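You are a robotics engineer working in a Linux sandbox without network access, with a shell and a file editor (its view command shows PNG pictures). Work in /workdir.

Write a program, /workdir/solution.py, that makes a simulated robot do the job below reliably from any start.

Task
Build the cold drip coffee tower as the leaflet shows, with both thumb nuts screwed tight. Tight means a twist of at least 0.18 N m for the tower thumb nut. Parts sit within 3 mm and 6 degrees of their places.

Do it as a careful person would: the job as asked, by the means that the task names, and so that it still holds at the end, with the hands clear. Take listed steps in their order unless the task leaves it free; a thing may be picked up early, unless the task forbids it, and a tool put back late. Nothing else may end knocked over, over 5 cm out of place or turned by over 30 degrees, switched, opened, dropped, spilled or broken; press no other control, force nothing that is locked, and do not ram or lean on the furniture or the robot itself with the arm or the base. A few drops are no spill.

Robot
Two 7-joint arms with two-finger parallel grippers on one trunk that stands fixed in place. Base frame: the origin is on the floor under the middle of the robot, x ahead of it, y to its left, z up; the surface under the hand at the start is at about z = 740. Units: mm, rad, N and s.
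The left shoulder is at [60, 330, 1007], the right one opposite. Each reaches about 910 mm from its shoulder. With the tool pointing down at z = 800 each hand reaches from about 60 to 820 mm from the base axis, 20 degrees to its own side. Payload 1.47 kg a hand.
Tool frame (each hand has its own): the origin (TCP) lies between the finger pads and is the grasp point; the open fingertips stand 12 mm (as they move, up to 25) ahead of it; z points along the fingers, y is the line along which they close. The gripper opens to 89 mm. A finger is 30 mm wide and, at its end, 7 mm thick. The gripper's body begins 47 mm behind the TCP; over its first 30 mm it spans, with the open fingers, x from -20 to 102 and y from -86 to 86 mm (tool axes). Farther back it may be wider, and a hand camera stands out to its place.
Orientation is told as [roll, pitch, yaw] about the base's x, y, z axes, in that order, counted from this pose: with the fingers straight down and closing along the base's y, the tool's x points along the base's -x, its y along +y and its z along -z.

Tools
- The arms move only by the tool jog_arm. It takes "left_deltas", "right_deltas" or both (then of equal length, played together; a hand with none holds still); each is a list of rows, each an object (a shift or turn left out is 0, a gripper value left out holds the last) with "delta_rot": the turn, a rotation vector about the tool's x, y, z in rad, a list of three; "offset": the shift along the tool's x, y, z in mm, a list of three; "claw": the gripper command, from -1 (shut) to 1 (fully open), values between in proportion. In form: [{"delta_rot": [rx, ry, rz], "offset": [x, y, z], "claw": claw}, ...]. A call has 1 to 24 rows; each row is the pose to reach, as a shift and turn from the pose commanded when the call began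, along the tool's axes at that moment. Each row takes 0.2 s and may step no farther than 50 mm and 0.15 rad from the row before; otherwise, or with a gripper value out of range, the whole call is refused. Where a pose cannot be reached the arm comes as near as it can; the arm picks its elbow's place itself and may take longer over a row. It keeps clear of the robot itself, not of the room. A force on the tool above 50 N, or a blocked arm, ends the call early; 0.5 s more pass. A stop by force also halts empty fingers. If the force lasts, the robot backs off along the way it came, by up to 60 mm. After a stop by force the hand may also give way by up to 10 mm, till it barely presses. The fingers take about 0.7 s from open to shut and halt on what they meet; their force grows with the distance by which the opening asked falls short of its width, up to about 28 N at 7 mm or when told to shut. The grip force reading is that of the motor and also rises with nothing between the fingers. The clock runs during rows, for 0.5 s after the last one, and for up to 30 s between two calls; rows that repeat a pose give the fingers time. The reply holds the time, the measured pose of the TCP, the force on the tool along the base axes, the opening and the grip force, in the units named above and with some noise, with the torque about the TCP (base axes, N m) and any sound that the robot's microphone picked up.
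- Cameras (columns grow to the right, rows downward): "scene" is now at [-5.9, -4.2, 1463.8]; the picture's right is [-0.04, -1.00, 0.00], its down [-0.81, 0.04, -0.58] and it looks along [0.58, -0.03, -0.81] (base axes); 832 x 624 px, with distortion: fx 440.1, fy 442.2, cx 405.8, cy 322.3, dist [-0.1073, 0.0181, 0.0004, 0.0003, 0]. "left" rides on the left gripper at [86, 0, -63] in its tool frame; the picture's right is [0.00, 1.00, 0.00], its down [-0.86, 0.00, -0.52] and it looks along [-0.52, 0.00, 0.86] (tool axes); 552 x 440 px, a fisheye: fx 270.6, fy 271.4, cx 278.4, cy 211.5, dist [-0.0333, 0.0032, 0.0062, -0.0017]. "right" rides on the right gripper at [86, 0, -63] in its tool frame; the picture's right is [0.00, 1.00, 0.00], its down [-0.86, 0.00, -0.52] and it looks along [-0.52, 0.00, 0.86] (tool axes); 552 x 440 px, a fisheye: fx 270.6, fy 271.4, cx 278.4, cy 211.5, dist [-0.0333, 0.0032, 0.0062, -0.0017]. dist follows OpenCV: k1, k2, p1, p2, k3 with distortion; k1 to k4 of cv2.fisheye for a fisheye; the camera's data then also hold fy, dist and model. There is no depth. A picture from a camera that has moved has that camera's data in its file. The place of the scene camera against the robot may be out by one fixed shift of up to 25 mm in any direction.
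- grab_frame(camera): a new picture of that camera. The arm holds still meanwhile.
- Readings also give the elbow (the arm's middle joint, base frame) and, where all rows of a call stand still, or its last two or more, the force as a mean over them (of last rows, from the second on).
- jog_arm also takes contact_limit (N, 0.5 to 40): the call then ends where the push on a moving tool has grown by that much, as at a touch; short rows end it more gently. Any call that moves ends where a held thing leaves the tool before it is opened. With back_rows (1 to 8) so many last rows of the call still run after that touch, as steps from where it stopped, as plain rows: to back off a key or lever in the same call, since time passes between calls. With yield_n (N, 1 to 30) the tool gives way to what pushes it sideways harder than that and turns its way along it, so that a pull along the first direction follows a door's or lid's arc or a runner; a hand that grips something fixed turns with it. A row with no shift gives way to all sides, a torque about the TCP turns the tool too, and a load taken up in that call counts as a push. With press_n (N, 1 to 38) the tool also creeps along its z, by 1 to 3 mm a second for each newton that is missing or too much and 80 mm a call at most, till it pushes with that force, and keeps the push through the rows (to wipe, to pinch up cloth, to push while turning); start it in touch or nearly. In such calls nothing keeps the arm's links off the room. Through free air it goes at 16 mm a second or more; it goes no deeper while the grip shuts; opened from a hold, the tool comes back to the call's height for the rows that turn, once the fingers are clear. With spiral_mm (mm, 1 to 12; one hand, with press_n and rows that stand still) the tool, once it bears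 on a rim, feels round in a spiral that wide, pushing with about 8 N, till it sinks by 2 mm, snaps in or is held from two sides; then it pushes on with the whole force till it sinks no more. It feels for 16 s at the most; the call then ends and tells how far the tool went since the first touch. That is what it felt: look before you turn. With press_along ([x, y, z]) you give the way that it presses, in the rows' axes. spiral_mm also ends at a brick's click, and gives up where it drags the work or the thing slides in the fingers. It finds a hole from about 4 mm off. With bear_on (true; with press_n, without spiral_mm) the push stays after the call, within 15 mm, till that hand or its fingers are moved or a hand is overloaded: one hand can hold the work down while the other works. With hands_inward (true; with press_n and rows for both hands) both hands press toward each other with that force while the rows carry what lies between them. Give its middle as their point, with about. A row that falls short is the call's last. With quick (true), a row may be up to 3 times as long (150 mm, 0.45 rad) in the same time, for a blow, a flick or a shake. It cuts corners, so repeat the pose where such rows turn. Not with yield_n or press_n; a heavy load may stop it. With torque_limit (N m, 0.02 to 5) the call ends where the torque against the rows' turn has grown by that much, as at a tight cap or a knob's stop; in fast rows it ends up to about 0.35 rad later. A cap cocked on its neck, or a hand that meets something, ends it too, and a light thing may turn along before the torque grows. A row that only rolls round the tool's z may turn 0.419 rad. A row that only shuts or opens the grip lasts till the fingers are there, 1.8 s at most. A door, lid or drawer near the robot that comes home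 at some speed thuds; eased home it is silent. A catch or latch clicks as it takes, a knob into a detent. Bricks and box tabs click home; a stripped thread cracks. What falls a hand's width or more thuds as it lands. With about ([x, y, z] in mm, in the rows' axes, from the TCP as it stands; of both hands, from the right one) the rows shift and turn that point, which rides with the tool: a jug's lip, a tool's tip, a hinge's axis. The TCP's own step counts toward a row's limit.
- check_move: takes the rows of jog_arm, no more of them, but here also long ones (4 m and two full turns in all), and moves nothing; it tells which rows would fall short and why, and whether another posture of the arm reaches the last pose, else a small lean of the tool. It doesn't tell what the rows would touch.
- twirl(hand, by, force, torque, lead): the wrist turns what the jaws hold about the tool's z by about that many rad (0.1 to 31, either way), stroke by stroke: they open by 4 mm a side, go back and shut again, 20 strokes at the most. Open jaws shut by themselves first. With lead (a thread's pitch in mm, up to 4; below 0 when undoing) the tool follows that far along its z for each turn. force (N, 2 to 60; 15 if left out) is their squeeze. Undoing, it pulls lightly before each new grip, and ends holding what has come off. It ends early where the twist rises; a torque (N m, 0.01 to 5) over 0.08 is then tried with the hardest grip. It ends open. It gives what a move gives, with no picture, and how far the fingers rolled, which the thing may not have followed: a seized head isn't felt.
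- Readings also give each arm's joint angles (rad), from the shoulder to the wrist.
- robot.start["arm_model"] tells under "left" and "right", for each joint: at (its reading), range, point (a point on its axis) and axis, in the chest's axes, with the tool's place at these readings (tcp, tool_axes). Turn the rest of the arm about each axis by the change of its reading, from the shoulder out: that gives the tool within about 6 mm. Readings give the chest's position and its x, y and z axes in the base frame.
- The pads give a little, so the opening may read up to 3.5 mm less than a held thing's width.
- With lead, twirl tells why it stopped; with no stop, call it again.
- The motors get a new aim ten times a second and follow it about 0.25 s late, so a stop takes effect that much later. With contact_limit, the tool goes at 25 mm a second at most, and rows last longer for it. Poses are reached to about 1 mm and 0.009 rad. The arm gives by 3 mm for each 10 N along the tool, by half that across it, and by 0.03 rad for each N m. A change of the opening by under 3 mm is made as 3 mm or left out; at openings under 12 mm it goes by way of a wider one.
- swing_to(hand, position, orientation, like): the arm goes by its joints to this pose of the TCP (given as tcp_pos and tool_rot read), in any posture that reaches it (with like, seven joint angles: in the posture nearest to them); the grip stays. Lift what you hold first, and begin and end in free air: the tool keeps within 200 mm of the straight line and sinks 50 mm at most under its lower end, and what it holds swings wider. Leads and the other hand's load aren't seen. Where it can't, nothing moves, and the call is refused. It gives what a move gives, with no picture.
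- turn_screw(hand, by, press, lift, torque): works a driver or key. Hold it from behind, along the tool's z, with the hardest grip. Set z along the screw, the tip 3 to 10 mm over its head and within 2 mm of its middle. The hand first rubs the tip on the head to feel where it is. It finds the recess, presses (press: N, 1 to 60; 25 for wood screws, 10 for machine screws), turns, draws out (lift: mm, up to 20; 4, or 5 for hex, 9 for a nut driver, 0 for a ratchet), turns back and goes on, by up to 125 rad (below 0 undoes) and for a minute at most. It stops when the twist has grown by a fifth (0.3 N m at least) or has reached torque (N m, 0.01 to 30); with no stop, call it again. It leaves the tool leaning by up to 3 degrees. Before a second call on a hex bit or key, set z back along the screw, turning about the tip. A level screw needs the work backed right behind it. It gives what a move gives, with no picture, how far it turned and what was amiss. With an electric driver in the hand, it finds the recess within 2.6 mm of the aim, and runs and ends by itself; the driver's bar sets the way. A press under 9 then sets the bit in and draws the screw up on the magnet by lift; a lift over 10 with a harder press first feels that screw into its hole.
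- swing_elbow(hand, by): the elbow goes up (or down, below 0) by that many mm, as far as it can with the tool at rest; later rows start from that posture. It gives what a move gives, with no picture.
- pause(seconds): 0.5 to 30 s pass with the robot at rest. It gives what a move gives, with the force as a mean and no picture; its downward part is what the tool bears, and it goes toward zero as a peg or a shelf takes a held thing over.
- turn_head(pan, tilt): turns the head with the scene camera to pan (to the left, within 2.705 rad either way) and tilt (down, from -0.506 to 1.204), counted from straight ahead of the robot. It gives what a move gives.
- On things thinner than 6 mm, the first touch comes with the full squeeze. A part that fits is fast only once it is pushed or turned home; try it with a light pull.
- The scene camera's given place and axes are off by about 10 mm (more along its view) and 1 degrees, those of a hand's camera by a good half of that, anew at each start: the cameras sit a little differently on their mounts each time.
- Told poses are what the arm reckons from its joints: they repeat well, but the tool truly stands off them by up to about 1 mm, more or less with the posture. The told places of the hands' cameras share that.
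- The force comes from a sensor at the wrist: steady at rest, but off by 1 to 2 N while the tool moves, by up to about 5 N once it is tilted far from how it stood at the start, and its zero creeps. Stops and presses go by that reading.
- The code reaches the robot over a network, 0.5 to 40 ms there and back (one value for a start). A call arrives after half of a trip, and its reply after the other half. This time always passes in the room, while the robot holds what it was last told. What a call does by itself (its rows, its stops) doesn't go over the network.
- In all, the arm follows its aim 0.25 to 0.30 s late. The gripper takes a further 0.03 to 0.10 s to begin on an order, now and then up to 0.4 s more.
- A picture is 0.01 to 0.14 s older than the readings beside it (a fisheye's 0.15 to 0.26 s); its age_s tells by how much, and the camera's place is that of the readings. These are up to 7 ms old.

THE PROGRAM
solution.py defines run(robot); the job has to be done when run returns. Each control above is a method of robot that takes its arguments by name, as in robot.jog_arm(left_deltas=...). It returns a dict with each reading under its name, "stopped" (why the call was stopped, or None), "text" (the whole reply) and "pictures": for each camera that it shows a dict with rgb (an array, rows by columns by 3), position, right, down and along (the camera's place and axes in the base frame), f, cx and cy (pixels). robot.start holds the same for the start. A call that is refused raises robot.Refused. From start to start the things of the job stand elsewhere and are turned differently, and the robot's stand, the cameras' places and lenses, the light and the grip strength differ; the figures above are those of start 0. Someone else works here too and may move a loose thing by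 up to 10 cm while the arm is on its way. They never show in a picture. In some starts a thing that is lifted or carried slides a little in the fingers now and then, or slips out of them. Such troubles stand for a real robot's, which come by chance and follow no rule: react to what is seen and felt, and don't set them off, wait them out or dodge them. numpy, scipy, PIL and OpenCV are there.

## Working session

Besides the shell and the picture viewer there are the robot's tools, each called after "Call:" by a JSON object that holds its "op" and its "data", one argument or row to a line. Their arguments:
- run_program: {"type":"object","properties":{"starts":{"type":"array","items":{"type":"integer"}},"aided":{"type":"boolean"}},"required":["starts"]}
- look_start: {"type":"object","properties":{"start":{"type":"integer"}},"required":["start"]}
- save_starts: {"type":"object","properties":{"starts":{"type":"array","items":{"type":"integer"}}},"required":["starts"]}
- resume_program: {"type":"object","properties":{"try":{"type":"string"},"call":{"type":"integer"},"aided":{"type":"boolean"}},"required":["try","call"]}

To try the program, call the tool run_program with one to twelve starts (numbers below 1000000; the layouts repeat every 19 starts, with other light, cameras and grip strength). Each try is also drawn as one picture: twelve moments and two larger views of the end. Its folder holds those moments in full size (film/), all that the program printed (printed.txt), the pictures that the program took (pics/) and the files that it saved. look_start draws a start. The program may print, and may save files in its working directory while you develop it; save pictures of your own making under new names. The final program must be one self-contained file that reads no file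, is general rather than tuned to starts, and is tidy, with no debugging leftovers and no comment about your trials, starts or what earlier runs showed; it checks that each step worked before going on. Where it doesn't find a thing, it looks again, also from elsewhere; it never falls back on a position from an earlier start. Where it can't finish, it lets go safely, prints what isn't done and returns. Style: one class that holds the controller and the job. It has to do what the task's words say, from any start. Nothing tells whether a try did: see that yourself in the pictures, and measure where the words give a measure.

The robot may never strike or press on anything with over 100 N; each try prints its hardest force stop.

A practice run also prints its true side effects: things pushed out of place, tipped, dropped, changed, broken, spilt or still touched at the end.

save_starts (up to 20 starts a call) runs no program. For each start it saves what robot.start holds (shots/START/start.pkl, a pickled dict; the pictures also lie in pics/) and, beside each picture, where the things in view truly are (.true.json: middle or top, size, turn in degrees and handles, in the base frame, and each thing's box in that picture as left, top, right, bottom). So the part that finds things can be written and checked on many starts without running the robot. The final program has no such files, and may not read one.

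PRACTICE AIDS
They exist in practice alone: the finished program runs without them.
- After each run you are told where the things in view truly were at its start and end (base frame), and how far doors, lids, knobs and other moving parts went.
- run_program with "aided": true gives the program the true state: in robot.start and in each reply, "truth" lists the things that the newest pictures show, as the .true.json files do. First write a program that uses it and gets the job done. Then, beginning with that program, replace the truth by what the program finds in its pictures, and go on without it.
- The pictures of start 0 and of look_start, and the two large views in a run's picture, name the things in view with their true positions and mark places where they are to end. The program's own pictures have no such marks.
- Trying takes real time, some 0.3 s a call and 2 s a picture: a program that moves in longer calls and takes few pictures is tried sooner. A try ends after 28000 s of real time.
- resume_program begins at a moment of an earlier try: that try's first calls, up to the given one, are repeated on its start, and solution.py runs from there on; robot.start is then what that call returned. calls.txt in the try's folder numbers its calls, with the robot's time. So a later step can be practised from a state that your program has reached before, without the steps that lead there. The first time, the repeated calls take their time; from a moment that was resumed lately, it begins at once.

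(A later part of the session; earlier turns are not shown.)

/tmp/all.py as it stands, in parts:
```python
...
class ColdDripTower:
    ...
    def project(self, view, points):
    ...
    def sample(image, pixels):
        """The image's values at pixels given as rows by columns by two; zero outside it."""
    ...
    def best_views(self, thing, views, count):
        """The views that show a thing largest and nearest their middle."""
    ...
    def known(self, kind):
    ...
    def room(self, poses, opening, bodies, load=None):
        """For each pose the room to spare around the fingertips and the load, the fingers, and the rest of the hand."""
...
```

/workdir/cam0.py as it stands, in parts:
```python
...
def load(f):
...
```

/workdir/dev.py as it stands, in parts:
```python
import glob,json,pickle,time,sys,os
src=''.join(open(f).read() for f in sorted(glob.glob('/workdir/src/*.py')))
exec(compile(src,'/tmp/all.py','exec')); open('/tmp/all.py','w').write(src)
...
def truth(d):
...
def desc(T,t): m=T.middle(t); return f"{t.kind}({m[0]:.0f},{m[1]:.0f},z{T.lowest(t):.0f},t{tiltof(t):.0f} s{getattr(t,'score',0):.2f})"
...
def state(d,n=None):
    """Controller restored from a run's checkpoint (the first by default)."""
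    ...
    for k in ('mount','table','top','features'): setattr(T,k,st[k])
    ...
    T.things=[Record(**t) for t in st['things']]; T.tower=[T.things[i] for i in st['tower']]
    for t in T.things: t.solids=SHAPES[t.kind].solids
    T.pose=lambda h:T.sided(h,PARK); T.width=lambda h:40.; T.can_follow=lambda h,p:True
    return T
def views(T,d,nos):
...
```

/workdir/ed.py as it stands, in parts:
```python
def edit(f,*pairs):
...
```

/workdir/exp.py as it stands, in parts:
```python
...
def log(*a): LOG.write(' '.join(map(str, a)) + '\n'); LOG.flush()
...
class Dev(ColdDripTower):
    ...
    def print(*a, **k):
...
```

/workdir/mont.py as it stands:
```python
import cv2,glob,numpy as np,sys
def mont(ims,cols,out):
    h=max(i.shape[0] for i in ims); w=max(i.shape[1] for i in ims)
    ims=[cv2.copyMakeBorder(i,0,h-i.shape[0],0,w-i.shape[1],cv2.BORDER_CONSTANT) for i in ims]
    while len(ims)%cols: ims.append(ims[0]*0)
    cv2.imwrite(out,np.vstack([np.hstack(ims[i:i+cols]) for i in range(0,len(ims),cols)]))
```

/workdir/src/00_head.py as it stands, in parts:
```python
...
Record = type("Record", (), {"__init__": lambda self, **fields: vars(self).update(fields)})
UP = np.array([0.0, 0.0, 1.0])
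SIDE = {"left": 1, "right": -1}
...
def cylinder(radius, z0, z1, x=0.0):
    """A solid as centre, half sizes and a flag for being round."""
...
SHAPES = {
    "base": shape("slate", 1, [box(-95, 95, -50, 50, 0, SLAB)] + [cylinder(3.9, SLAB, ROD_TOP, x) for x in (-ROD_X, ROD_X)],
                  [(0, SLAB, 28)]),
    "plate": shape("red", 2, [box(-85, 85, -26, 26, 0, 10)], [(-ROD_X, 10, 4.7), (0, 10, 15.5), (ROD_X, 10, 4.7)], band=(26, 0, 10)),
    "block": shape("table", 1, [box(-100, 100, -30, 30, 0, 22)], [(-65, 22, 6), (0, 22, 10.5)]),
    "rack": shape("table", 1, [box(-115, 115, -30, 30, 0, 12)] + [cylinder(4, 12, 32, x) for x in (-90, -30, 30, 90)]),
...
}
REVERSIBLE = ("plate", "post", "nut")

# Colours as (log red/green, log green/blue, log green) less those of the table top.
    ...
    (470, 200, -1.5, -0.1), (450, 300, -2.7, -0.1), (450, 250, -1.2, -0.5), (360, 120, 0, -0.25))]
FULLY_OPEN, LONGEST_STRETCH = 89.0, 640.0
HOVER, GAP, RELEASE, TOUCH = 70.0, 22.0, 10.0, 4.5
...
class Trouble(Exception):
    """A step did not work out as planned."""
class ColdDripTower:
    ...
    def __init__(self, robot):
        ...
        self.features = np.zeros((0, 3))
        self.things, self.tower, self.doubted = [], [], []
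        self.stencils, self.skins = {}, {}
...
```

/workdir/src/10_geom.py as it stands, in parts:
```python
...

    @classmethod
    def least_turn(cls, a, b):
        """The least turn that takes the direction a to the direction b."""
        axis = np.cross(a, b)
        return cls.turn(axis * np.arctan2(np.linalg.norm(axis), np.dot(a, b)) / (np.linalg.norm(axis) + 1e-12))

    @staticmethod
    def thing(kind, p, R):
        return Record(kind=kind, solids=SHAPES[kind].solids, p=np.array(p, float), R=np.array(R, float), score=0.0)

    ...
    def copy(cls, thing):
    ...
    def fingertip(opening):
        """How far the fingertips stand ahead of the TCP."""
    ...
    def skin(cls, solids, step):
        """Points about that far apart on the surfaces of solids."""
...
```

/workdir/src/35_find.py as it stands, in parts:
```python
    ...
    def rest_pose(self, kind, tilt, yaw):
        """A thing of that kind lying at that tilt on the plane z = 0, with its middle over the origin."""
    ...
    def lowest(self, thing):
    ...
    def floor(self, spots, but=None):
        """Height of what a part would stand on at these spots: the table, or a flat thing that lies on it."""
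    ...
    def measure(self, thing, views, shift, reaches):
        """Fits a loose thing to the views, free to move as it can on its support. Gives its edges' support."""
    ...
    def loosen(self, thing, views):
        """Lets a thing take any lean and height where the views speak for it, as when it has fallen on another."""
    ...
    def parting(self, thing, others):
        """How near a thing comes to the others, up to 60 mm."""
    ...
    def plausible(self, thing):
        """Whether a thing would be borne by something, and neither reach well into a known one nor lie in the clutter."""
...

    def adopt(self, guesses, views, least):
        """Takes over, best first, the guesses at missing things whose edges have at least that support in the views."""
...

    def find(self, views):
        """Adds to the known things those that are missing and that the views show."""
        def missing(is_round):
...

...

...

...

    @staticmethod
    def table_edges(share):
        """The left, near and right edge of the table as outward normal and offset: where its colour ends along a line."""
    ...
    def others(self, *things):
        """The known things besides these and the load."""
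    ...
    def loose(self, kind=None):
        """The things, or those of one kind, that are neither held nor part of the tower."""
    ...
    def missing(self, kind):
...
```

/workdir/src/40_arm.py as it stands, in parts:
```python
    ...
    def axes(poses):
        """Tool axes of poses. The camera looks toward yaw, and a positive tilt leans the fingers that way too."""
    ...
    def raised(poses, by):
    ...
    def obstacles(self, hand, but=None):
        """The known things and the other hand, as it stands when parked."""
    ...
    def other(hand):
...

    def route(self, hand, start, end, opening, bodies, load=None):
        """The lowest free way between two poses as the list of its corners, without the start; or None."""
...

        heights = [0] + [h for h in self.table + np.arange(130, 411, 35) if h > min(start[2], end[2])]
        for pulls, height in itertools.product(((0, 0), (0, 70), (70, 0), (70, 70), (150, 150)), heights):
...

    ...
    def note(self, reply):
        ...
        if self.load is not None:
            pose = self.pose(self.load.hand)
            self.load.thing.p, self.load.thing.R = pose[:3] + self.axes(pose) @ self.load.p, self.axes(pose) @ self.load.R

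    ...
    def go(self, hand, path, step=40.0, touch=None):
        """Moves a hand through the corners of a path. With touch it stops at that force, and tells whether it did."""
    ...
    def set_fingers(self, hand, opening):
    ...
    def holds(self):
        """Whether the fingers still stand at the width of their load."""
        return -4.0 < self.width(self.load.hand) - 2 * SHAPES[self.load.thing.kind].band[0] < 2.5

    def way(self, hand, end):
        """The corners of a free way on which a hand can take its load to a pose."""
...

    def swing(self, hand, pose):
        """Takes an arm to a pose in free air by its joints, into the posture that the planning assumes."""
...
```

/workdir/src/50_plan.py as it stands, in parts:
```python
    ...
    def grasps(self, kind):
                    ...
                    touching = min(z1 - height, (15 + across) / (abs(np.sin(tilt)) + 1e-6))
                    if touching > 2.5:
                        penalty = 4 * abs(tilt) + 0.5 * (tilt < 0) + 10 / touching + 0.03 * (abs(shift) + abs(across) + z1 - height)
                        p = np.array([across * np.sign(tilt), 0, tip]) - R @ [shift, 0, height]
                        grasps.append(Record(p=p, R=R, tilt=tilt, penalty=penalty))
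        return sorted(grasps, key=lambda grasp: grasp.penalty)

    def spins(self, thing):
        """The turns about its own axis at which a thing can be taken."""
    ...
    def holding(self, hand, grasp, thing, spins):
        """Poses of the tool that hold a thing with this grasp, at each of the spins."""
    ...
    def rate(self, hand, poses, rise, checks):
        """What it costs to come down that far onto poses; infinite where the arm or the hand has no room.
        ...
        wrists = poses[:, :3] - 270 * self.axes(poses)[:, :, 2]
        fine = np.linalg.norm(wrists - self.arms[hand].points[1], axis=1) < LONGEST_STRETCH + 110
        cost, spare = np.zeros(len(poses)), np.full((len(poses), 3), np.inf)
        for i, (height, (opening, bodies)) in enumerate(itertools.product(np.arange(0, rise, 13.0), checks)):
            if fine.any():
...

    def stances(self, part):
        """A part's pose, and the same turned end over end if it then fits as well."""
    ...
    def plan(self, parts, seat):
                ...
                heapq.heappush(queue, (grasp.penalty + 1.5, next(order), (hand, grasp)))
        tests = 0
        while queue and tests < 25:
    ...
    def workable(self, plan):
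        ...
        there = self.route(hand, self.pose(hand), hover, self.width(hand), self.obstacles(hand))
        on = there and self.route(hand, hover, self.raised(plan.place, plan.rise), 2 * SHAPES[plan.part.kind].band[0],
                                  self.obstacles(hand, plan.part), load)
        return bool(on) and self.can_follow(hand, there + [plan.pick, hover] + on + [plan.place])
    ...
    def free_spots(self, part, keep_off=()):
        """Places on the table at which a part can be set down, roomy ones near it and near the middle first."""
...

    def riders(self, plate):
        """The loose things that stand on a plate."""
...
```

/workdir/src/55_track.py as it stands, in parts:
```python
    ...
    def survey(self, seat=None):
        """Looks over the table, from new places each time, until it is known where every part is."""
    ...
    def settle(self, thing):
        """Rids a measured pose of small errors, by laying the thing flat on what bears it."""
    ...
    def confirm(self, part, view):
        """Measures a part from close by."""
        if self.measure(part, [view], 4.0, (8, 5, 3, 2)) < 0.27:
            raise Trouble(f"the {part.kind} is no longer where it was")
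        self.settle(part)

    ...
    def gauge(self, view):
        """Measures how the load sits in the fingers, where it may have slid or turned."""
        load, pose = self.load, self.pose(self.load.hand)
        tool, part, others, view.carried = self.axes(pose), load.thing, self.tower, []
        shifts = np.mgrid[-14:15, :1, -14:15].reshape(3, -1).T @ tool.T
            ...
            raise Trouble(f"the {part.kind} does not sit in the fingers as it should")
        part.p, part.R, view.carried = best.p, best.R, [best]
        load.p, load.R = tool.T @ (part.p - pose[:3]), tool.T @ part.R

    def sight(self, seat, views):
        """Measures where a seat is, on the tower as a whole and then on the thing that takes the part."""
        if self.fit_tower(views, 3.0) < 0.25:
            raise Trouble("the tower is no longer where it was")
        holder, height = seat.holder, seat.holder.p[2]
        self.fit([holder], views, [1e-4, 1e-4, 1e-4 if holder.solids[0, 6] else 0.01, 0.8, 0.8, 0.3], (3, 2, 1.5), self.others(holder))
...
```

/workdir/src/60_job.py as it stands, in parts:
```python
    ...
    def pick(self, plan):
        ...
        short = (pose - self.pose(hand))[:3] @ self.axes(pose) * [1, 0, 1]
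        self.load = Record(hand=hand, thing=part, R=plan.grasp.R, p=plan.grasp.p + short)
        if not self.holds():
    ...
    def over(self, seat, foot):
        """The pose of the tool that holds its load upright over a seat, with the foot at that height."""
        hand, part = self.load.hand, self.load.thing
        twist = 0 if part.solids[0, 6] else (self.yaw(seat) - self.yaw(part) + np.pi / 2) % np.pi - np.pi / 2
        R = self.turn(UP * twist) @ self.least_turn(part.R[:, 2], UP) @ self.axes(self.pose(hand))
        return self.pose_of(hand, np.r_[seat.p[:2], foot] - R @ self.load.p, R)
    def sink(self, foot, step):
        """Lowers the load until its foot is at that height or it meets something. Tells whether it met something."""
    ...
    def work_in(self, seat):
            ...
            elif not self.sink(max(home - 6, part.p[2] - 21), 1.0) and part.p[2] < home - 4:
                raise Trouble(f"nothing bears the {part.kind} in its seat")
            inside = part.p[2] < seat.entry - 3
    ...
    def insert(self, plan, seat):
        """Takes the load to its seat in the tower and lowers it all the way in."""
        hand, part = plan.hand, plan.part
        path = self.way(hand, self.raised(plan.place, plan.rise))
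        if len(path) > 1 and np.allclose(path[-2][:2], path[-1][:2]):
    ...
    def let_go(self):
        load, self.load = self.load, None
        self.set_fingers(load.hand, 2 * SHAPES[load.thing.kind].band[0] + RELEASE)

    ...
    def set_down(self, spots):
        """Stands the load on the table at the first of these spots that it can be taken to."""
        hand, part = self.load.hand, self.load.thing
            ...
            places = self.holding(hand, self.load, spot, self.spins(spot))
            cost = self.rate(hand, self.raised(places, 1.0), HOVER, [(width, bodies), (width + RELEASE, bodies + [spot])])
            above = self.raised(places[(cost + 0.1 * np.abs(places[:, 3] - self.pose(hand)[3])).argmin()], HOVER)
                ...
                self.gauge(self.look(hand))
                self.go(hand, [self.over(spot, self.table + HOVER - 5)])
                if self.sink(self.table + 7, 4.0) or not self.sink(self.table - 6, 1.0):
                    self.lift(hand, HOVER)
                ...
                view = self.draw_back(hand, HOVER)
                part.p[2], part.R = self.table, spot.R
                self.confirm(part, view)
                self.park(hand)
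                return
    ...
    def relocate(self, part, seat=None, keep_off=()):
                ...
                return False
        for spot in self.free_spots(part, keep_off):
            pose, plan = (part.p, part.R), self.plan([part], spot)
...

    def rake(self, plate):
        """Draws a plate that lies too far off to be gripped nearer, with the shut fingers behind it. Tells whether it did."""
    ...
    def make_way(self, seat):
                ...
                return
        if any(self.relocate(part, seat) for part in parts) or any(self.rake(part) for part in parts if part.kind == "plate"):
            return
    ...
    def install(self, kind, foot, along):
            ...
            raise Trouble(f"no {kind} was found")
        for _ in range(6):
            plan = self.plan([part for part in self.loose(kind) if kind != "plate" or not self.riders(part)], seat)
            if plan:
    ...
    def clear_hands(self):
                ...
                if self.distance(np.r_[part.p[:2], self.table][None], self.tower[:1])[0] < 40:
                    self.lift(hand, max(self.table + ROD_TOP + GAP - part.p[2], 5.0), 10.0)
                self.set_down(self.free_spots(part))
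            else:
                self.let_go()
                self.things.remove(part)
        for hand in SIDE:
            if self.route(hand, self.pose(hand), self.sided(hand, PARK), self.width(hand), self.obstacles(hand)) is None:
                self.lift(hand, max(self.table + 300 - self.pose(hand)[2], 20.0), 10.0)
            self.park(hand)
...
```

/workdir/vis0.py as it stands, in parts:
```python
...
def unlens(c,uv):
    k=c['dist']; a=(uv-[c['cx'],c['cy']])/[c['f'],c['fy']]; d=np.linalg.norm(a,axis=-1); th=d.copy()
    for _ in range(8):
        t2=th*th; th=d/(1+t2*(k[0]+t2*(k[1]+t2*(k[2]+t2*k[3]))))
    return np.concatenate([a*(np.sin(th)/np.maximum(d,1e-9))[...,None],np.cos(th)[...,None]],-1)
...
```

View /tmp/o.png

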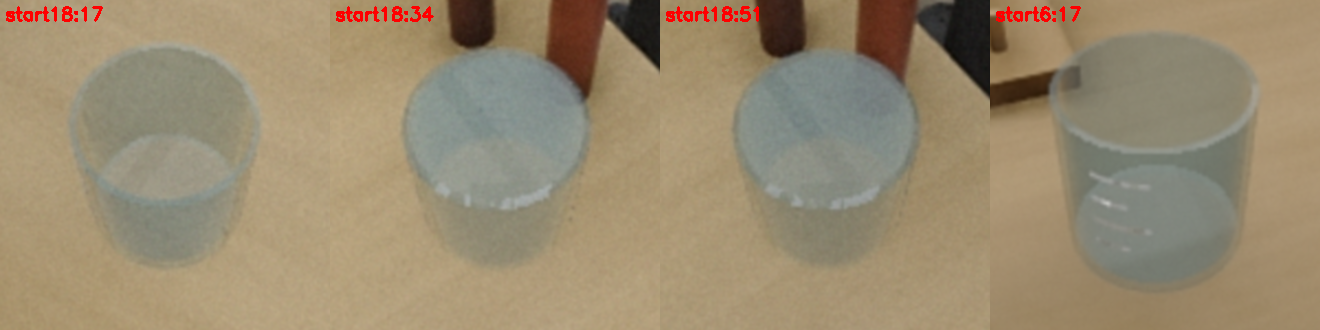

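```bash
cd /workdir; cat ed.py; cp -r src src_bak6; cat > /tmp/e.py <<'E'
import sys; sys.path.insert(0,'/workdir')
from ed import edit
edit('src/00_head.py',
('REVERSIBLE = ("plate", "post", "nut")\n','''# These look the same from both ends. The nut takes its thread from one end only, which is felt on the rod.
REVERSIBLE = ("plate", "post", "nut")
# Tilts in degrees at which a fallen part is let go, so that it comes to stand, or else to lie on its side.
LEANS = {"nut": (40, 104), "funnel": (68, 77), "spreader": (68, 77), "lid": (40, 68, 77), "basket": (30, 83), "beaker": (25, 90)}
'''),
('self.things, self.tower, self.doubted = [], [], []','self.things, self.tower, self.doubted, self.refuted = [], [], [], []'))
edit('src/10_geom.py',
('R=np.array(R, float), score=0.0)','R=np.array(R, float), score=0.0,\n                      sided=kind not in REVERSIBLE)'),
('''    @staticmethod
    def yaw(thing):''','''    @classmethod
    def flip(cls, thing):
        flipped = cls.flipped(thing)
        thing.p, thing.R = flipped.p, flipped.R

    @staticmethod
    def yaw(thing):'''))
edit('src/35_find.py',
(('    def adopt(self','    def find(self'),'''    def bluer_on_top(self, thing, views):
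        """Whether the upper end of a glass looks bluer than the lower one, as it does when that is its floor."""
        disc, leads = self.skin(np.array([cylinder(20, 0, 0)]), 4.0), []
        ends = np.stack([disc, disc + UP * SHAPES[thing.kind].height]) @ thing.R.T + thing.p
        for view in self.best_views(thing, views, 9):
            red, _, blue = np.log(self.sample(view.smooth, self.project(view, ends)) + 8).transpose(2, 0, 1)
            leads.append(np.diff((blue - red).mean(1)))
        return len(leads) > 0 and np.median(leads) > 0

    def adopt(self, guesses, views, least):
        """Takes over, best first, the guesses at missing things whose edges have at least that support in the views."""
        def merit(thing):
            refuted = any(other.kind == thing.kind and np.linalg.norm(self.middle(other) - self.middle(thing)) < 12 for other in self.refuted)
            return thing.score + 0.03 * (thing.R[2, 2] > 0.99) - 0.05 * (thing.R[2, 2] < -0.9) - 0.3 * refuted

        for thing in guesses:
            thing.score = self.measure(thing, views, 4.0, (4, 3, 2))
            if self.tower:
                self.loosen(thing, views)
        for thing in sorted(guesses, key=merit, reverse=True):
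            if self.missing(thing.kind) and self.plausible(thing) and self.measure(thing, views, 2.0, (2, 1.5)) > least:
                if thing.kind == "beaker" and self.bluer_on_top(thing, views):
                    self.flip(thing)
                self.things.append(thing)

'''))
edit('src/40_arm.py',
('def route(self, hand, start, end, opening, bodies, load=None):','def route(self, hand, start, end, opening, bodies, load=None, ceiling=np.inf):'),
('if h > min(start[2], end[2])]','if min(start[2], end[2]) < h <= ceiling]'),
('self.width(self.load.hand) - 2 * SHAPES[self.load.thing.kind].band[0] < 2.5','self.width(self.load.hand) - self.load.width < 2.5'),
('''    def swing(self''','''    def low_way(self, hand, end):
        """Like way, but with the load kept low until it is near the end, so that it would not fall far."""
        here, bodies = self.pose(hand), self.obstacles(hand)
        length = np.linalg.norm((end - here)[:2])
        for height, near in itertools.product(self.table + np.arange(95, 411, 35), (130, 180)):
            turn = end + (here - end) * near / max(length, near)
            turn[2] = max(height, here[2])
            if length > near + 30 and turn[2] < end[2] - 30:
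                first = self.route(hand, here, turn, self.width(hand), bodies, self.load, height)
                second = first and self.route(hand, turn, end, self.width(hand), bodies, self.load)
                if second:
                    return first + second
        return self.way(hand, end)

    def swing(self'''))
edit('src/50_plan.py',
('if touching > 2.5:','if touching > 0.28 * min(z1 - z0, 14):'),
('grasps.append(Record(p=p, R=R, tilt=tilt, penalty=penalty))','grasps.append(Record(p=p, R=R, tilt=tilt, width=2 * radius, penalty=penalty))'),
('''    def spins(self''','''    def makeshift_grasps(self, part):
        """The firmest ways, from each side, in which a fallen part can be taken by its widest wall or by its two ends."""
        solids, grasps = SHAPES[part.kind].solids, []
        _, _, middle, radius, _, half, _ = solids[solids[:, 3].argmax()]
        sides = [(self.axes([0, 0, 0, 0, tilt, 0]).T, 2 * radius, half * UP) for tilt in np.radians(np.arange(-180, 180, 10))]
        if part.kind in REVERSIBLE:
            sides += [(np.array([[0, -s, 0], [0, 0, s], [-1, 0, 0.0]]), 2 * half, np.array([radius, 0, 0])) for s in (-1, 1)]
        for R, width, contact in sides:
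            tip, options = self.fingertip(width), []
            for across, depth, along in itertools.product((0, 5, -5, 9, -9, 12, -12), (2, 4, 7, 14), (0, 0.6, -0.6) if contact[2] > 15 else (0,)):
                p = [across, 0, tip - depth] - R @ (middle * UP + along * contact)
                line = p + (middle * UP + np.outer(np.linspace(-1, 1, 41), contact)) @ R.T
                touching = 2 * contact.sum() * ((np.abs(line[:, 0]) < 14.5) & (np.abs(line[:, 2] - tip + 15.5) < 15)).mean()
                if touching > 4:
                    penalty = 10 / min(touching, 20) + 3 / depth + 0.06 * abs(across) + abs(along) + 2 * (contact[0] > 0)
                    options.append(Record(p=p, R=R, tilt=np.arccos(-R[2, 2]), width=width, penalty=penalty))
            grasps += itertools.islice(self.usable(sorted(options, key=lambda grasp: grasp.penalty), part), 4)
        return grasps

    def spins(self'''),
('''< LONGEST_STRETCH + 110
''','''< LONGEST_STRETCH + 110
        fine &= np.abs(poses[:, 4]) < 1.2
'''),
(('    def stances(self','        tests = 0'),'''    def takes(self, hand, grasp, part):
        """The poses that take a part with a grasp, and their costs, for each way up that it may have and each opening."""
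        bodies, spins = self.obstacles(hand, part), self.spins(part)
        for stance, (extra, slack) in itertools.product([self.copy(part)] + [self.flipped(part)] * (not part.sided), ((0, 18), (1, 9))):
            poses, opening = self.holding(hand, grasp, stance, spins), min(grasp.width + slack, FULLY_OPEN)
            cost = extra + 0.3 * np.abs(poses[:, 5]) + self.rate(hand, poses, HOVER, [(grasp.width, bodies), (opening, bodies + [part])])
            if np.isfinite(cost).any():
                yield Record(stance=stance, opening=opening, spins=spins, poses=poses, cost=cost)

    def usable(self, grasps, part):
        """Those of the grasps with which a hand can take a part from where it is."""
        return (grasp for grasp in grasps if any(any(self.takes(hand, grasp, part)) for hand in SIDE))

    def plan(self, parts, seat, grasps=None):
        """The best way to take one of the parts to a seat with one grasp, or None."""
        queue, order, rise = [], itertools.count(), seat.entry - seat.p[2] + GAP

        def expand(hand, grasp):
            bodies = self.obstacles(hand, parts[0] if len(parts) == 1 else None)
            places = self.holding(hand, grasp, seat, self.spins(seat))
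            placing = self.rate(hand, places, rise, [(grasp.width, bodies), (min(grasp.width + RELEASE, FULLY_OPEN), bodies + [seat])])
            for part in parts if np.isfinite(placing).any() else ():
                for take in self.takes(hand, grasp, part):
                    yaws = take.poses[:, 3, None]
                    cost = take.cost[:, None] + placing + 0.1 * np.abs(yaws - places[:, 3])
                    for _ in range(3):
                        i, j = np.unravel_index(cost.argmin(), cost.shape)
                        if np.isfinite(cost[i, j]):
                            heapq.heappush(queue, (grasp.penalty + cost[i, j] - (self.lowest(part) > self.table + 5), next(order), Record(
                                hand=hand, grasp=grasp, part=part, stance=take.stance, spin=take.spins[i], opening=take.opening,
                                pick=take.poses[i], place=places[j], rise=rise)))
                        cost[(np.abs(yaws - yaws[i]) < 0.5) & (np.abs(places[:, 3] - places[j, 3]) < 0.5)] = np.inf

        for grasp, hand in itertools.product(self.grasps(seat.kind) if grasps is None else grasps, SIDE):
            if not (seat.kind == "nut" and seat.holder and grasp.tilt):
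                heapq.heappush(queue, (grasp.penalty + 1.5, next(order), (hand, grasp)))
'''),
('''self.raised(plan.place, plan.rise), 2 * SHAPES[plan.part.kind].band[0],
                                  self.obstacles(hand, plan.part), load)''','''self.raised(plan.place, plan.rise), plan.grasp.width, self.obstacles(hand, plan.part), load)'''),
('''    def riders(self''','''    def leaning(self, part, spots, tilt):
        """Seats in which a part touches the table at that tilt in degrees, at each of the spots and facing all ways."""
        for spot, yaw in itertools.product(spots, np.pi / 4 * np.array([2, 6, 3, 5, 1, 7, 4, 0])):
            seat = self.rest_pose(part.kind, tilt, yaw)
            seat.p += spot.p
            seat.holder, seat.entry, seat.spot = None, seat.p[2] + HOVER - GAP, spot
            if self.parting(seat, self.others(part)) > 18:
                yield seat

    def plan_from(self, stand, part, seat):
        """The plan that would take a part to a seat if it stood like that."""
        pose = part.p, part.R
        part.p, part.R = stand.p, stand.R
        plan = self.plan([part], seat)
        part.p, part.R = pose
        return plan

    def plan_righting(self, part):
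        """A plan and a seat with which a fallen part comes to stand, or else to lie so that it can be stood up; or None."""
        grasps, spots = self.makeshift_grasps(part), list(itertools.islice(self.free_spots(part), 5))
        for tilt in LEANS.get(part.kind, (90,)):
            for seat in self.leaning(part, spots, tilt):
                plan = self.plan([part], seat, grasps)
                if plan and (not 80 < tilt < 100 or self.plan_from(seat, part, seat.spot)):
                    return plan, seat
        return None

    def riders(self'''))
edit('src/55_track.py',
('''            raise Trouble(f"the {part.kind} is no longer where it was")
        self.settle(part)''','''            self.things.remove(part)
            self.refuted.append(part)
            raise Trouble(f"the {part.kind} is no longer where it was")
        self.settle(part)'''))
edit('src/60_job.py',
('self.load = Record(hand=hand, thing=part, R=plan.grasp.R, p=plan.grasp.p + short)','self.load = Record(hand=hand, thing=part, R=plan.grasp.R, p=plan.grasp.p + short, width=plan.grasp.width)'),
('holds its load upright over a seat, with the foot','holds its load in line over a seat, with the foot'),
('self.least_turn(part.R[:, 2], UP) @ self.axes(self.pose(hand))','self.least_turn(part.R[:, 2], seat.R[:, 2]) @ self.axes(self.pose(hand))'),
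('''                raise Trouble(f"nothing bears the {part.kind} in its seat")''','''                if part.kind == "nut":
                    self.flip(part)
                    self.hold(part)
                    part.sided = True
                    raise Trouble("the nut does not take the thread this way up")
                raise Trouble(f"nothing bears the {part.kind} in its seat")'''),
('path = self.way(hand, self.raised(plan.place, plan.rise))','path = self.low_way(hand, self.raised(plan.place, plan.rise))'),
('self.set_fingers(load.hand, 2 * SHAPES[load.thing.kind].band[0] + RELEASE)','self.set_fingers(load.hand, load.width + RELEASE)'),
('"""Stands the load on the table','"""Sets the load on the table'),
('(width + RELEASE, bodies + [spot])','(min(width + RELEASE, FULLY_OPEN), bodies + [spot])'),
('''                self.go(hand, [self.over(spot, self.table + HOVER - 5)])
                if self.sink(self.table + 7, 4.0) or not self.sink(self.table - 6, 1.0):''','''                self.go(hand, [self.over(spot, spot.p[2] + HOVER - 5)])
                if self.sink(spot.p[2] + 7, 4.0) or not self.sink(spot.p[2] - 6, 1.0):'''),
('''                part.p[2], part.R = self.table, spot.R
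                self.confirm(part, view)
''','''                if abs(spot.R[2, 2]) > 0.99:
                    part.p[2], part.R = spot.p[2], spot.R
                    self.confirm(part, view)
'''),
(('        for spot in self.free_spots(part, keep_off):','    def rake(self'),'''        grasps = list(self.usable(self.grasps(part.kind), part))
        for spot in self.free_spots(part, keep_off):
            plan = self.plan([part], spot, grasps)
            if plan and (seat is None or self.plan_from(spot, part, seat)):
                self.pick(plan)
                self.set_down([spot])
                return True
        return False

    def right(self, part):
        """Turns a fallen part toward standing and looks where it has come to rest. Tells whether it did."""
        found = part.solids[0, 6] and part.R[2, 2] < 0.98 and self.plan_righting(part)
        if found:
            self.pick(found[0])
            self.set_down(found[1:])
            self.things.remove(part)
            self.survey()
            for thing in self.loose(part.kind):
                if part.sided and not thing.sided and np.linalg.norm(thing.p - part.p) < 60:
                    thing.sided = True
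                    if thing.R[:, 2] @ part.R[:, 2] < 0:
                        self.flip(thing)
        return bool(found)

'''),
('''        if any(self.relocate(part, seat) for part in parts) or any(self.rake(part) for part in parts if part.kind == "plate"):''',
'''        if any(self.relocate(part, seat) for part in parts) or any(map(self.rake if seat.kind == "plate" else self.right, parts)):'''),
('''ROD_TOP + GAP - part.p[2], 5.0), 10.0)
                self.set_down(self.free_spots(part))''','''ROD_TOP + GAP - self.lowest(part), 5.0), 10.0)
                spots = list(self.free_spots(part))
                self.set_down(itertools.chain(spots, self.leaning(part, spots, np.degrees(np.arccos(np.clip(part.R[2, 2], -1, 1))))))'''),
('for _ in range(6):\n            plan = self.plan([part','for _ in range(8):\n            plan = self.plan([part'))
edit('src/55_track.py',
('''        part.p, part.R, view.carried = best.p, best.R, [best]
        load.p, load.R = tool.T @ (part.p - pose[:3]), tool.T @ part.R
''','''        part.p, part.R, view.carried = best.p, best.R, [best]
        self.hold(part)

    def hold(self, part):
        """Notes how the load sits in the tool, from where it is known to be."""
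        pose = self.pose(self.load.hand)
        self.load.p, self.load.R = (part.p - pose[:3]) @ self.axes(pose), self.axes(pose).T @ part.R
'''),
('''        load, pose = self.load, self.pose(self.load.hand)
        tool, part, others, view.carried = self.axes(pose), load.thing, self.tower, []''','''        pose = self.pose(self.load.hand)
        tool, part, others, view.carried = self.axes(pose), self.load.thing, self.tower, []'''))
edit('dev.py',('    for t in T.things: t.solids=SHAPES[t.kind].solids\n','    for t in T.things: t.solids=SHAPES[t.kind].solids; t.sided=getattr(t,"sided",t.kind not in REVERSIBLE)\n'))
E
python /tmp/e.py; cat > t27.py <<'E'
from dev import *
def last(d): return state(d,max(int(f.split('_')[-1][:-4]) for f in glob.glob(d+'/state_*.pkl')))
def show(T,part):
    t0=time.process_time(); G=list(T.usable(T.grasps(part.kind),part)); t1=time.process_time()
    ok=any(T.plan([part],s,G) for s in T.free_spots(part)); t2=time.process_time()
    r=T.plan_righting(part); t3=time.process_time()
    print(desc(T,part),'ordinary',len(G),ok,f'{t1-t0:.0f}s {t2-t1:.0f}s righting {t3-t2:.0f}s',end=' ')
    if r: p,s=r; print(p.hand,f'w{p.grasp.width} theta {np.degrees(p.grasp.tilt):.0f} pen {p.grasp.penalty:.1f} tool tilts {np.degrees(p.pick[4]):.0f} {np.degrees(p.place[4]):.0f} ->',desc(T,s))
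    else: print(None)
if sys.argv[1]=='a':
    for s,k in ((10,'post'),(17,'post'),(16,'beaker'),(14,'lid')):
        T=last(f'runs/021_start{s}'); [show(T,p) for p in T.loose(k) if p.R[2,2]<.9]
else:
    for k,tilt in (('nut',180),('nut',90),('funnel',180),('spreader',180),('beaker',180),('cup',180),('basket',180),('nozzle',180),('flask',180),('lid',143)):
        T=state('runs/021_start1'); p=T.loose(k)[0]; r=T.rest_pose(k,tilt,1.0); p.p,p.R,p.sided=r.p+np.r_[p.p[:2],T.table],r.R,True; show(T,p)
E
export OMP_NUM_THREADS=1; (timeout 550 python t27.py a > /tmp/a.txt 2>&1 &) ; timeout 550 python t27.py b; cat /tmp/a.txt
```

```text
def edit(f,*pairs):
    f='/workdir/'+f; s=open(f).read()
    for a,b in pairs:
        if isinstance(a,tuple):
            i=s.index(a[0]); a=s[i:s.index(a[1],i)] if a[1] else s[i:]
        assert s.count(a)==1,(f,s.count(a),a[:70])
        s=s.replace(a,b)
    open(f,'w').write(s)
nut(488,-20,z740,t180 s0.73) ordinary 0 False 0s 0s righting 53s right w25.6 theta 120 pen 3.2 tool tilts -60 16 -> nut(460,-80,z740,t104 s0.00)
nut(488,-20,z740,t90 s0.73) ordinary 0 False 1s 0s righting 30s left w25.6 theta 90 pen 2.5 tool tilts -0 -14 -> nut(460,-80,z740,t104 s0.00)
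funnel(834,97,z740,t180 s0.69) ordinary 0 False 0s 0s righting 9s None
spreader(496,-635,z740,t180 s0.72) ordinary 0 False 0s 0s righting 27s right w48.0 theta 120 pen 3.5 tool tilts -60 43 -> spreader(460,-100,z740,t77 s0.00)
beaker(742,-90,z740,t180 s0.52) ordinary 0 False 0s 0s righting 51s right w54.0 theta 120 pen 0.9 tool tilts -60 30 -> beaker(460,-100,z740,t90 s0.00)
cup(457,-496,z740,t180 s0.55) ordinary 0 False 0s 0s righting 88s right w48.0 theta 120 pen 1.2 tool tilts -60 30 -> cup(460,-100,z740,t90 s0.00)
basket(424,-407,z740,t180 s0.72) ordinary 0 False 0s 0s righting 46s left w48.0 theta 120 pen 3.5 tool tilts -60 37 -> basket(460,-100,z740,t83 s0.00)
nozzle(488,-293,z740,t180 s0.71) ordinary 0 False 0s 0s righting 49s right w38.0 theta 120 pen 2.4 tool tilts -60 30 -> nozzle(460,-100,z740,t90 s0.00)
flask(484,-204,z740,t180 s0.51) ordinary 0 False 0s 0s righting 70s left w54.0 theta 120 pen 0.9 tool tilts -60 30 -> flask(460,-120,z740,t90 s0.00)
lid(574,-482,z740,t143 s0.59) ordinary 0 False 0s 0s righting 10s None
post(639,52,z740,t90 s0.68) ordinary 0 False 3s 0s righting 162s right w19.6 theta 90 pen 1.2 tool tilts 0 -0 -> post(440,120,z740,t90 s0.00)
post(313,44,z740,t90 s0.47) ordinary 0 False 4s 0s righting 140s right w19.6 theta 90 pen 1.2 tool tilts -0 -0 -> post(580,-40,z740,t90 s0.00)
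beaker(661,127,z740,t90 s0.46) ordinary 0 False 0s 0s righting 22s left w54.0 theta 80 pen 1.2 tool tilts 10 -57 -> beaker(440,-80,z740,t25 s0.00)
lid(411,-202,z757,t146 s0.45) ordinary 0 False 0s 0s righting 7s right w54.0 theta 100 pen 2.6 tool tilts 46 -60 -> lid(520,-120,z740,t40 s0.00)/tmp/all.py:1129: UserWarning: Gimbal lock detected. Setting third angle to zero since it is not possible to uniquely determine all angles.
  poses, opening = self.holding(hand, grasp, stance, spins), min(grasp.width + slack, FULLY_OPEN)
```

```bash
cd /workdir; cat > /tmp/e.py <<'E'
import sys; sys.path.insert(0,'/workdir')
from ed import edit
edit('src/10_geom.py',
('''    @staticmethod
    def middle(thing):''','''    @staticmethod
    def tilt(thing):
        """How many degrees a thing is from upright."""
        return np.degrees(np.arccos(np.clip(thing.R[2, 2], -1, 1)))

    @staticmethod
    def middle(thing):'''))
edit('src/50_plan.py',
(('    def makeshift_grasps(self','    def spins(self'),'''    def makeshift_grasps(self, part):
        """Ways to take a fallen part from any side, by its widest wall or by its two ends; the firmest first."""
        solids, grasps = SHAPES[part.kind].solids, []
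        _, _, middle, radius, _, half, _ = solids[solids[:, 3].argmax()]
        sides = [(self.axes([0, 0, 0, 0, tilt, 0]).T, 2 * radius, half * UP) for tilt in np.radians(np.arange(-180, 180, 10))]
        if part.kind in REVERSIBLE and abs(part.R[2, 2]) < 0.5:
            sides += [(np.array([[0, -s, 0], [0, 0, s], [-1, 0, 0.0]]), 2 * half, np.array([radius, 0, 0])) for s in (-1, 1)]
        for (R, width, contact), across, depth in itertools.product(sides, (0, 5, -5, 9, -9, 12, -12), (2, 4, 7, 14)):
            for along in (0, 0.6, -0.6) if contact[2] > 15 else (0,):
                line = [across, 0, -depth] + np.outer(np.linspace(-1, 1, 41) - along, R @ contact)
                touching = 2 * contact.sum() * (np.abs(line - [0, 0, -15.5]) < 14.9).all(1).mean()
                if touching > 4:
                    penalty = 10 / min(touching, 20) + 3 / depth + 0.06 * abs(across) + abs(along) + 2 * (contact[0] > 0)
                    p = [across, 0, self.fingertip(width) - depth] - R @ (middle * UP + along * contact)
                    grasps.append(Record(p=p, R=R, tilt=np.arccos(-R[2, 2]), width=width, penalty=penalty))
        return sorted(self.off_table(grasps, part), key=lambda grasp: grasp.penalty)

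    def off_table(self, grasps, thing):
        """Those of the grasps with which the hand stays off the table, around a thing in this pose."""
        def clear(grasp):
            poses = self.holding("left", grasp, thing, self.spins(thing)[::7])
            poses = poses[np.abs(poses[:, 4]) < STEEPEST]
            return len(poses) and self.room(poses, grasp.width, []).min(1).max() > 0
        return filter(clear, grasps)

'''),
('fine &= np.abs(poses[:, 4]) < 1.2','fine &= np.abs(poses[:, 4]) < STEEPEST'),
(('    def plan_righting(self','    def riders(self'),'''    def plan_righting(self, part):
        """A plan and a seat with which a fallen part comes to stand, or else to lie where that is easier; or None."""
        all_grasps, spots = self.makeshift_grasps(part), list(itertools.islice(self.free_spots(part), 5))
        for tilt in LEANS.get(part.kind, (90,)) + (self.tilt(part),) * (self.tilt(part) > 120):
            seats = list(self.leaning(part, spots, tilt))
            grasps = seats and list(itertools.islice(self.usable(self.off_table(all_grasps, seats[0]), part), 30))
            for seat in seats:
                plan = self.plan([part], seat, grasps)
                if plan and (not 80 < tilt < 100 or self.plan_from(seat, part, seat.spot)):
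                    return plan, seat
        return None

'''))
edit('src/00_head.py',('FULLY_OPEN, LONGEST_STRETCH = 89.0, 640.0','FULLY_OPEN, LONGEST_STRETCH, STEEPEST = 89.0, 640.0, 1.2'))
edit('src/60_job.py',('np.degrees(np.arccos(np.clip(part.R[2, 2], -1, 1)))','self.tilt(part)'),('part.R[2, 2] < 0.98 and self.plan_righting','self.tilt(part) > 10 and self.plan_righting'))
E
python /tmp/e.py; sed -i 's/(self.tilt(part),) \* (self.tilt(part) > 120)/(self.tilt(part),) * int(self.tilt(part) > 120)/' src/50_plan.py; sed -i "s/r.p+np.r_\[p.p\[:2\],T.table\]/r.p+np.r_[p.p[:2] if k!='lid' else (400,-300),T.table]/" t27.py
export OMP_NUM_THREADS=1; (timeout 570 python t27.py a > /tmp/a.txt 2>&1 &) ; timeout 570 python t27.py b; cat /tmp/a.txt
```

```text
nut(488,-20,z740,t180 s0.73) ordinary 0 False 0s 0s righting 2s right w25.6 theta 120 pen 3.3 tool tilts -60 16 -> nut(460,-80,z740,t104 s0.00)
nut(488,-20,z740,t90 s0.73) ordinary 0 False 1s 0s righting 18s left w25.6 theta 90 pen 2.5 tool tilts -0 -14 -> nut(460,-80,z740,t104 s0.00)
funnel(834,97,z740,t180 s0.69) ordinary 0 False 0s 0s righting 2s left w54.0 theta 150 pen 3.8 tool tilts 30 30 -> funnel(460,100,z740,t180 s0.00)
spreader(496,-635,z740,t180 s0.72) ordinary 0 False 0s 0s righting 1s right w48.0 theta 120 pen 3.5 tool tilts -60 43 -> spreader(460,-100,z740,t77 s0.00)
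beaker(742,-90,z740,t180 s0.52) ordinary 0 False 0s 0s righting 38s right w54.0 theta 120 pen 1.2 tool tilts -60 30 -> beaker(460,-100,z740,t90 s0.00)
cup(457,-496,z740,t180 s0.55) ordinary 0 False 0s 0s righting 77s right w48.0 theta 120 pen 1.5 tool tilts -60 30 -> cup(460,-100,z740,t90 s0.00)
basket(424,-407,z740,t180 s0.72) ordinary 0 False 0s 0s righting 16s left w48.0 theta 120 pen 3.5 tool tilts -60 37 -> basket(460,-100,z740,t83 s0.00)
nozzle(488,-293,z740,t180 s0.71) ordinary 0 False 0s 0s righting 16s right w38.0 theta 120 pen 2.4 tool tilts -60 30 -> nozzle(460,-100,z740,t90 s0.00)
flask(484,-204,z740,t180 s0.51) ordinary 0 False 0s 0s righting 64s left w54.0 theta 120 pen 0.9 tool tilts -60 30 -> flask(460,-120,z740,t90 s0.00)
lid(400,-300,z740,t143 s0.59) ordinary 0 False 0s 0s righting 4s left w54.0 theta 90 pen 2.5 tool tilts -56 23 -> lid(460,-100,z740,t68 s0.00)
post(639,52,z740,t90 s0.68) ordinary 0 False 4s 0s righting 69s right w19.6 theta 90 pen 1.2 tool tilts 0 -0 -> post(440,120,z740,t90 s0.00)
post(313,44,z740,t90 s0.47) ordinary 0 False 4s 0s righting 51s right w19.6 theta 90 pen 1.2 tool tilts -0 -0 -> post(580,-40,z740,t90 s0.00)
beaker(661,127,z740,t90 s0.46) ordinary 0 False 0s 0s righting 7s left w54.0 theta 80 pen 1.2 tool tilts 10 -57 -> beaker(440,-80,z740,t25 s0.00)
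lid(411,-202,z757,t146 s0.45) ordinary 0 False 0s 0s righting 3s right w54.0 theta 100 pen 2.6 tool tilts 46 -60 -> lid(520,-120,z740,t40 s0.00)
```

```bash
cd /workdir; cat > t28.py <<'E'
from dev import *
T=state('runs/021_start1'); p=T.loose('nut')[0]; r=T.rest_pose('nut',90,1.0); p.p,p.R,p.sided=r.p+np.r_[p.p[:2],T.table],r.R,True
A=T.makeshift_grasps(p); spots=list(itertools.islice(T.free_spots(p),5)); seats=list(T.leaning(p,spots,40)); print(len(A),len(seats),[s.p for s in spots])
G=list(T.off_table(A,seats[0])); print(len(G),[(round(np.degrees(g.tilt)),round(g.penalty,1)) for g in G])
U=list(T.usable(G,p)); print(len(U),[(round(np.degrees(g.tilt)),round(g.penalty,1)) for g in U])
for s in seats[:8]:
    for h in SIDE:
        g=U[0]; P=T.holding(h,g,s,T.spins(s)); b=T.obstacles(h,p)
        print(h,T.rate(h,P,70,[(g.width,b)]).min(),T.rate(h,P,70,[(g.width+10,b+[s])]).min())
print([desc(T,t) for t in T.things])
E
export OMP_NUM_THREADS=1; python t28.py
```

```text
344 40 [array([460., -80., 740.]), array([460., 100., 740.]), array([460., 180., 740.]), array([560., 280., 740.]), array([500., 340., 740.])]
114 [(100, np.float64(1.4)), (90, np.float64(1.4)), (80, np.float64(1.4)), (80, np.float64(1.4)), (70, np.float64(1.5)), (70, np.float64(1.5)), (60, np.float64(1.5)), (60, np.float64(1.5)), (50, np.float64(1.7)), (30, np.float64(1.7)), (40, np.float64(1.7)), (50, np.float64(1.7)), (100, np.float64(1.7)), (80, np.float64(1.7)), (80, np.float64(1.7)), (90, np.float64(1.8)), (100, np.float64(1.8)), (90, np.float64(1.8)), (80, np.float64(1.8)), (70, np.float64(1.8)), (70, np.float64(1.8)), (80, np.float64(1.8)), (60, np.float64(1.8)), (60, np.float64(1.8)), (50, np.float64(1.9)), (50, np.float64(1.9)), (40, np.float64(1.9)), (30, np.float64(1.9)), (30, np.float64(2.0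)), (40, np.float64(2.0)), (60, np.float64(2.0)), (60, np.float64(2.0)), (100, np.float64(2.1)), (80, np.float64(2.1)), (80, np.float64(2.1)), (90, np.float64(2.1)), (50, np.float64(2.1)), (50, np.float64(2.1)), (50, np.float64(2.1)), (50, np.float64(2.1)), (100, np.float64(2.2)), (90, np.float64(2.2)), (80, np.float64(2.2)), (80, np.float64(2.2)), (40, np.float64(2.2)), (30, np.float64(2.2)), (80, np.float64(2.2)), (80, np.float64(2.2)), (70, np.float64(2.4)), (70, np.float64(2.4)), (100, np.float64(2.5)), (90, np.float64(2.5)), (80, np.float64(2.5)), (80, np.float64(2.5)), (100, np.float64(2.5)), (90, np.float64(2.5)), (80, np.float64(2.5)), (80, np.float64(2.5)), (30, np.float64(2.5)), (60, np.float64(2.5)), (60, np.float64(2.5)), (50, np.float64(2.6)), (50, np.float64(2.6)), (50, np.float64(2.6)), (50, np.float64(2.6)), (40, np.float64(2.6)), (70, np.float64(2.7)), (70, np.float64(2.7)), (70, np.float64(2.7)), (70, np.float64(2.7)), (100, np.float64(2.8)), (80, np.float64(2.8)), (80, np.float64(2.8)), (90, np.float64(2.8)), (60, np.float64(2.8)), (60, np.float64(2.8)), (50, np.float64(2.9)), (50, np.float64(2.9)), (40, np.float64(2.9)), (70, np.float64(3.0)), (70, np.float64(3.0)), (30, np.float64(3.0)), (60, np.float64(3.1)), (50, np.float64(3.1)), (50, np.float64(3.1)), (60, np.float64(3.1)), (40, np.float64(3.2)), (30, np.float64(3.2)), (100, np.float64(3.2)), (90, np.float64(3.2)), (80, np.float64(3.2)), (70, np.float64(3.2)), (70, np.float64(3.2)), (80, np.float64(3.2)), (30, np.float64(3.6)), (40, np.float64(3.8)), (60, np.float64(3.9)), (50, np.float64(3.9)), (50, np.float64(3.9)), (60, np.float64(3.9)), (90, np.float64(4.2)), (90, np.float64(4.2)), (90, np.float64(4.5)), (90, np.float64(4.5)), (90, np.float64(4.5)), (90, np.float64(4.5)), (90, np.float64(4.7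)), (90, np.float64(4.7)), (90, np.float64(4.7)), (90, np.float64(4.7)), (90, np.float64(4.9)), (90, np.float64(4.9)), (90, np.float64(4.9)), (90, np.float64(4.9))]
0 []Traceback (most recent call last):
  File "/workdir/t28.py", line 8, in <module>
    g=U[0]; P=T.holding(h,g,s,T.spins(s)); b=T.obstacles(h,p)
      ~^^^
IndexError: list index out of range
```

```bash
cd /workdir; cat > t28.py <<'E'
from dev import *
T=state('runs/021_start1'); p=T.loose('nut')[0]; r=T.rest_pose('nut',90,1.0); p.p,p.R,p.sided=r.p+np.r_[p.p[:2],T.table],r.R,True
print([(desc(T,t),round(T.parting(p,[t]))) for t in T.others(p) if T.parting(p,[t])<60])
for g in T.makeshift_grasps(p)[:6]:
    P=T.holding('left',g,p,T.spins(p)); print(round(np.degrees(g.tilt)),g.p,P[[0,7]],T.room(P[[0,7]],g.width,T.others(p)),T.room(P[[0,7]],g.width+9,T.things))
E
export OMP_NUM_THREADS=1; python t28.py
```

```text
[('post(441,7,z740,t0 s0.75)', 32), ('post(510,-6,z740,t0 s0.72)', 7)]
100 [-6.89  0.   17.38] [[486.53 -22.78 771.12   4.14  -0.17   0.  ]
 [486.53 -22.78 734.48   1.     2.97  -0.  ]] [[  -3.33   -2.47   -5.65]
 [  -3.33  -29.26 -213.42]] [[  -1.1    -0.7    -8.67]
 [  -1.1   -29.84 -213.42]]
90 [-7.   0.  18.6] [[488.27 -20.06 771.4    4.14  -0.     0.  ]
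 [488.27 -20.06 734.2    1.    -3.14  -0.  ]] [[  -2.37   -5.14   -6.14]
 [  -2.37  -27.22 -209.8 ]] [[  -0.41   -2.99   -8.93]
 [  -0.41  -27.81 -209.8 ]]
80 [-6.89  0.   19.81] [[490.02 -17.34 771.12   4.14   0.17   0.  ]
 [490.02 -17.34 734.48   1.    -2.97  -0.  ]] [[  -2.66  -10.41  -11.83]
 [  -2.66  -29.26 -213.42]] [[  -0.73   -6.24   -9.04]
 [  -0.73  -29.84 -213.42]]
80 [ 6.89  0.   19.81] [[490.02 -17.34 734.48   4.14   2.97   0.  ]
 [490.02 -17.34 771.12   1.    -0.17  -0.  ]] [[  -2.66  -29.26 -213.42]
 [  -2.66  -10.41  -11.83]] [[  -0.73  -29.84 -213.42]
 [  -0.73   -6.24   -7.91]]
90 [ 7.   0.  18.6] [[488.27 -20.06 734.2    4.14   3.14   0.  ]
 [488.27 -20.06 771.4    1.    -0.    -0.  ]] [[  -2.37  -27.22 -209.8 ]
 [  -2.37   -5.14   -6.14]] [[  -0.41  -27.81 -209.8 ]
 [  -0.41   -2.99   -8.93]]
100 [ 6.89  0.   17.38] [[486.53 -22.78 734.48   4.14  -2.97   0.  ]
 [486.53 -22.78 771.12   1.     0.17   0.  ]] [[  -3.33  -29.26 -213.42]
 [  -3.33   -2.47   -5.65]] [[  -1.1   -29.84 -213.42]
 [  -1.1    -0.7    -8.67]]
```

```bash
cd /workdir; cat > t29.py <<'E'
from dev import *
def leads(T,thing,views):
    disc=T.skin(np.array([cylinder(20,0,0)]),4.0); ends=np.stack([disc,disc+UP*55])@thing.R.T+thing.p; L=[]
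    for v in T.best_views(thing,views,9):
        r,_,b=np.log(T.sample(v.smooth,T.project(v,ends))+8).transpose(2,0,1); L.append(np.diff((b-r).mean(1))[0])
    return np.array(L)
for d in sorted(glob.glob('runs/020_start*'))+sorted(glob.glob('runs/021_start*')):
    T=state(d); b=T.known('beaker')[0]; L=leads(T,b,views(T,d,range(1,17))); print(d[5:],f'{np.median(L):.3f}',(L>0).sum(),len(L),end=' | ')
print()
for d,n,r in (('runs/021_start18',None,range(18,34)),('runs/021_start16',-1,None)):
    ns=sorted(int(f.split('_')[-1][:-4]) for f in glob.glob(d+'/state_*.pkl')); T=state(d,ns[2] if n is None else ns[-1]); b=T.known('beaker')[0]
    N=len(glob.glob(d+'/pics/*.png'))-3; V=views(T,d,r or range(N-15,N+1)); print(d,desc(T,b),b.R[:,2],leads(T,b,V))
E
export OMP_NUM_THREADS=1; python t29.py; grep -E "^truth" runs/021_start16/log.txt | tail -1; python - <<'E'
import json
for t in json.load(open('/workdir/runs/021_start16/truth.json'))['truth_end'] if 'truth_end' in json.load(open('/workdir/runs/021_start16/truth.json')) else []:
    if 'beaker' in t['name']: print(t)
print(json.load(open('/workdir/runs/021_start16/truth.json')).keys())
E
```

```text
020_start10 -0.059 0 9 | 020_start15 -0.076 0 9 | 020_start18 -0.061 1 9 | 020_start2 -0.061 0 9 | 020_start4 -0.049 1 9 | 020_start5 -0.078 0 9 | 020_start6 -0.088 1 9 | 020_start7 -0.068 0 9 | 020_start8 -0.078 0 9 | 020_start9 -0.068 0 9 | 021_start1 -0.081 0 9 | 021_start10 -0.054 0 9 | 021_start12 -0.071 0 9 | 021_start13 -0.076 0 9 | 021_start14 -0.082 0 9 | 021_start16 -0.088 1 8 | 021_start17 -0.064 1 9 | 021_start18 -0.063 1 9 | 021_start4 -0.051 1 9 | 021_start6 -0.094 1 9 | 021_start7 -0.071 0 9 | 021_start8 0.086 3 3 | 
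runs/021_start18 beaker(520,274,z740,t0 s0.44) [0. 0. 1.] [0.13 0.13 0.14 0.07 0.12 0.15 0.15 0.22 0.17]
runs/021_start16 beaker(661,127,z740,t90 s0.46) [ 1.   -0.05 -0.  ] [-0.07  0.09  0.06  0.04  0.1  -0.13 -0.2  -0.01  0.03]
truth beaker[660.0, 128.0, 766.0]t90 lid[542.0, -352.0, 775.0]t0Traceback (most recent call last):
  File "<stdin>", line 2, in <module>
FileNotFoundError: [Errno 2] No such file or directory: '/workdir/runs/021_start16/truth.json'
```

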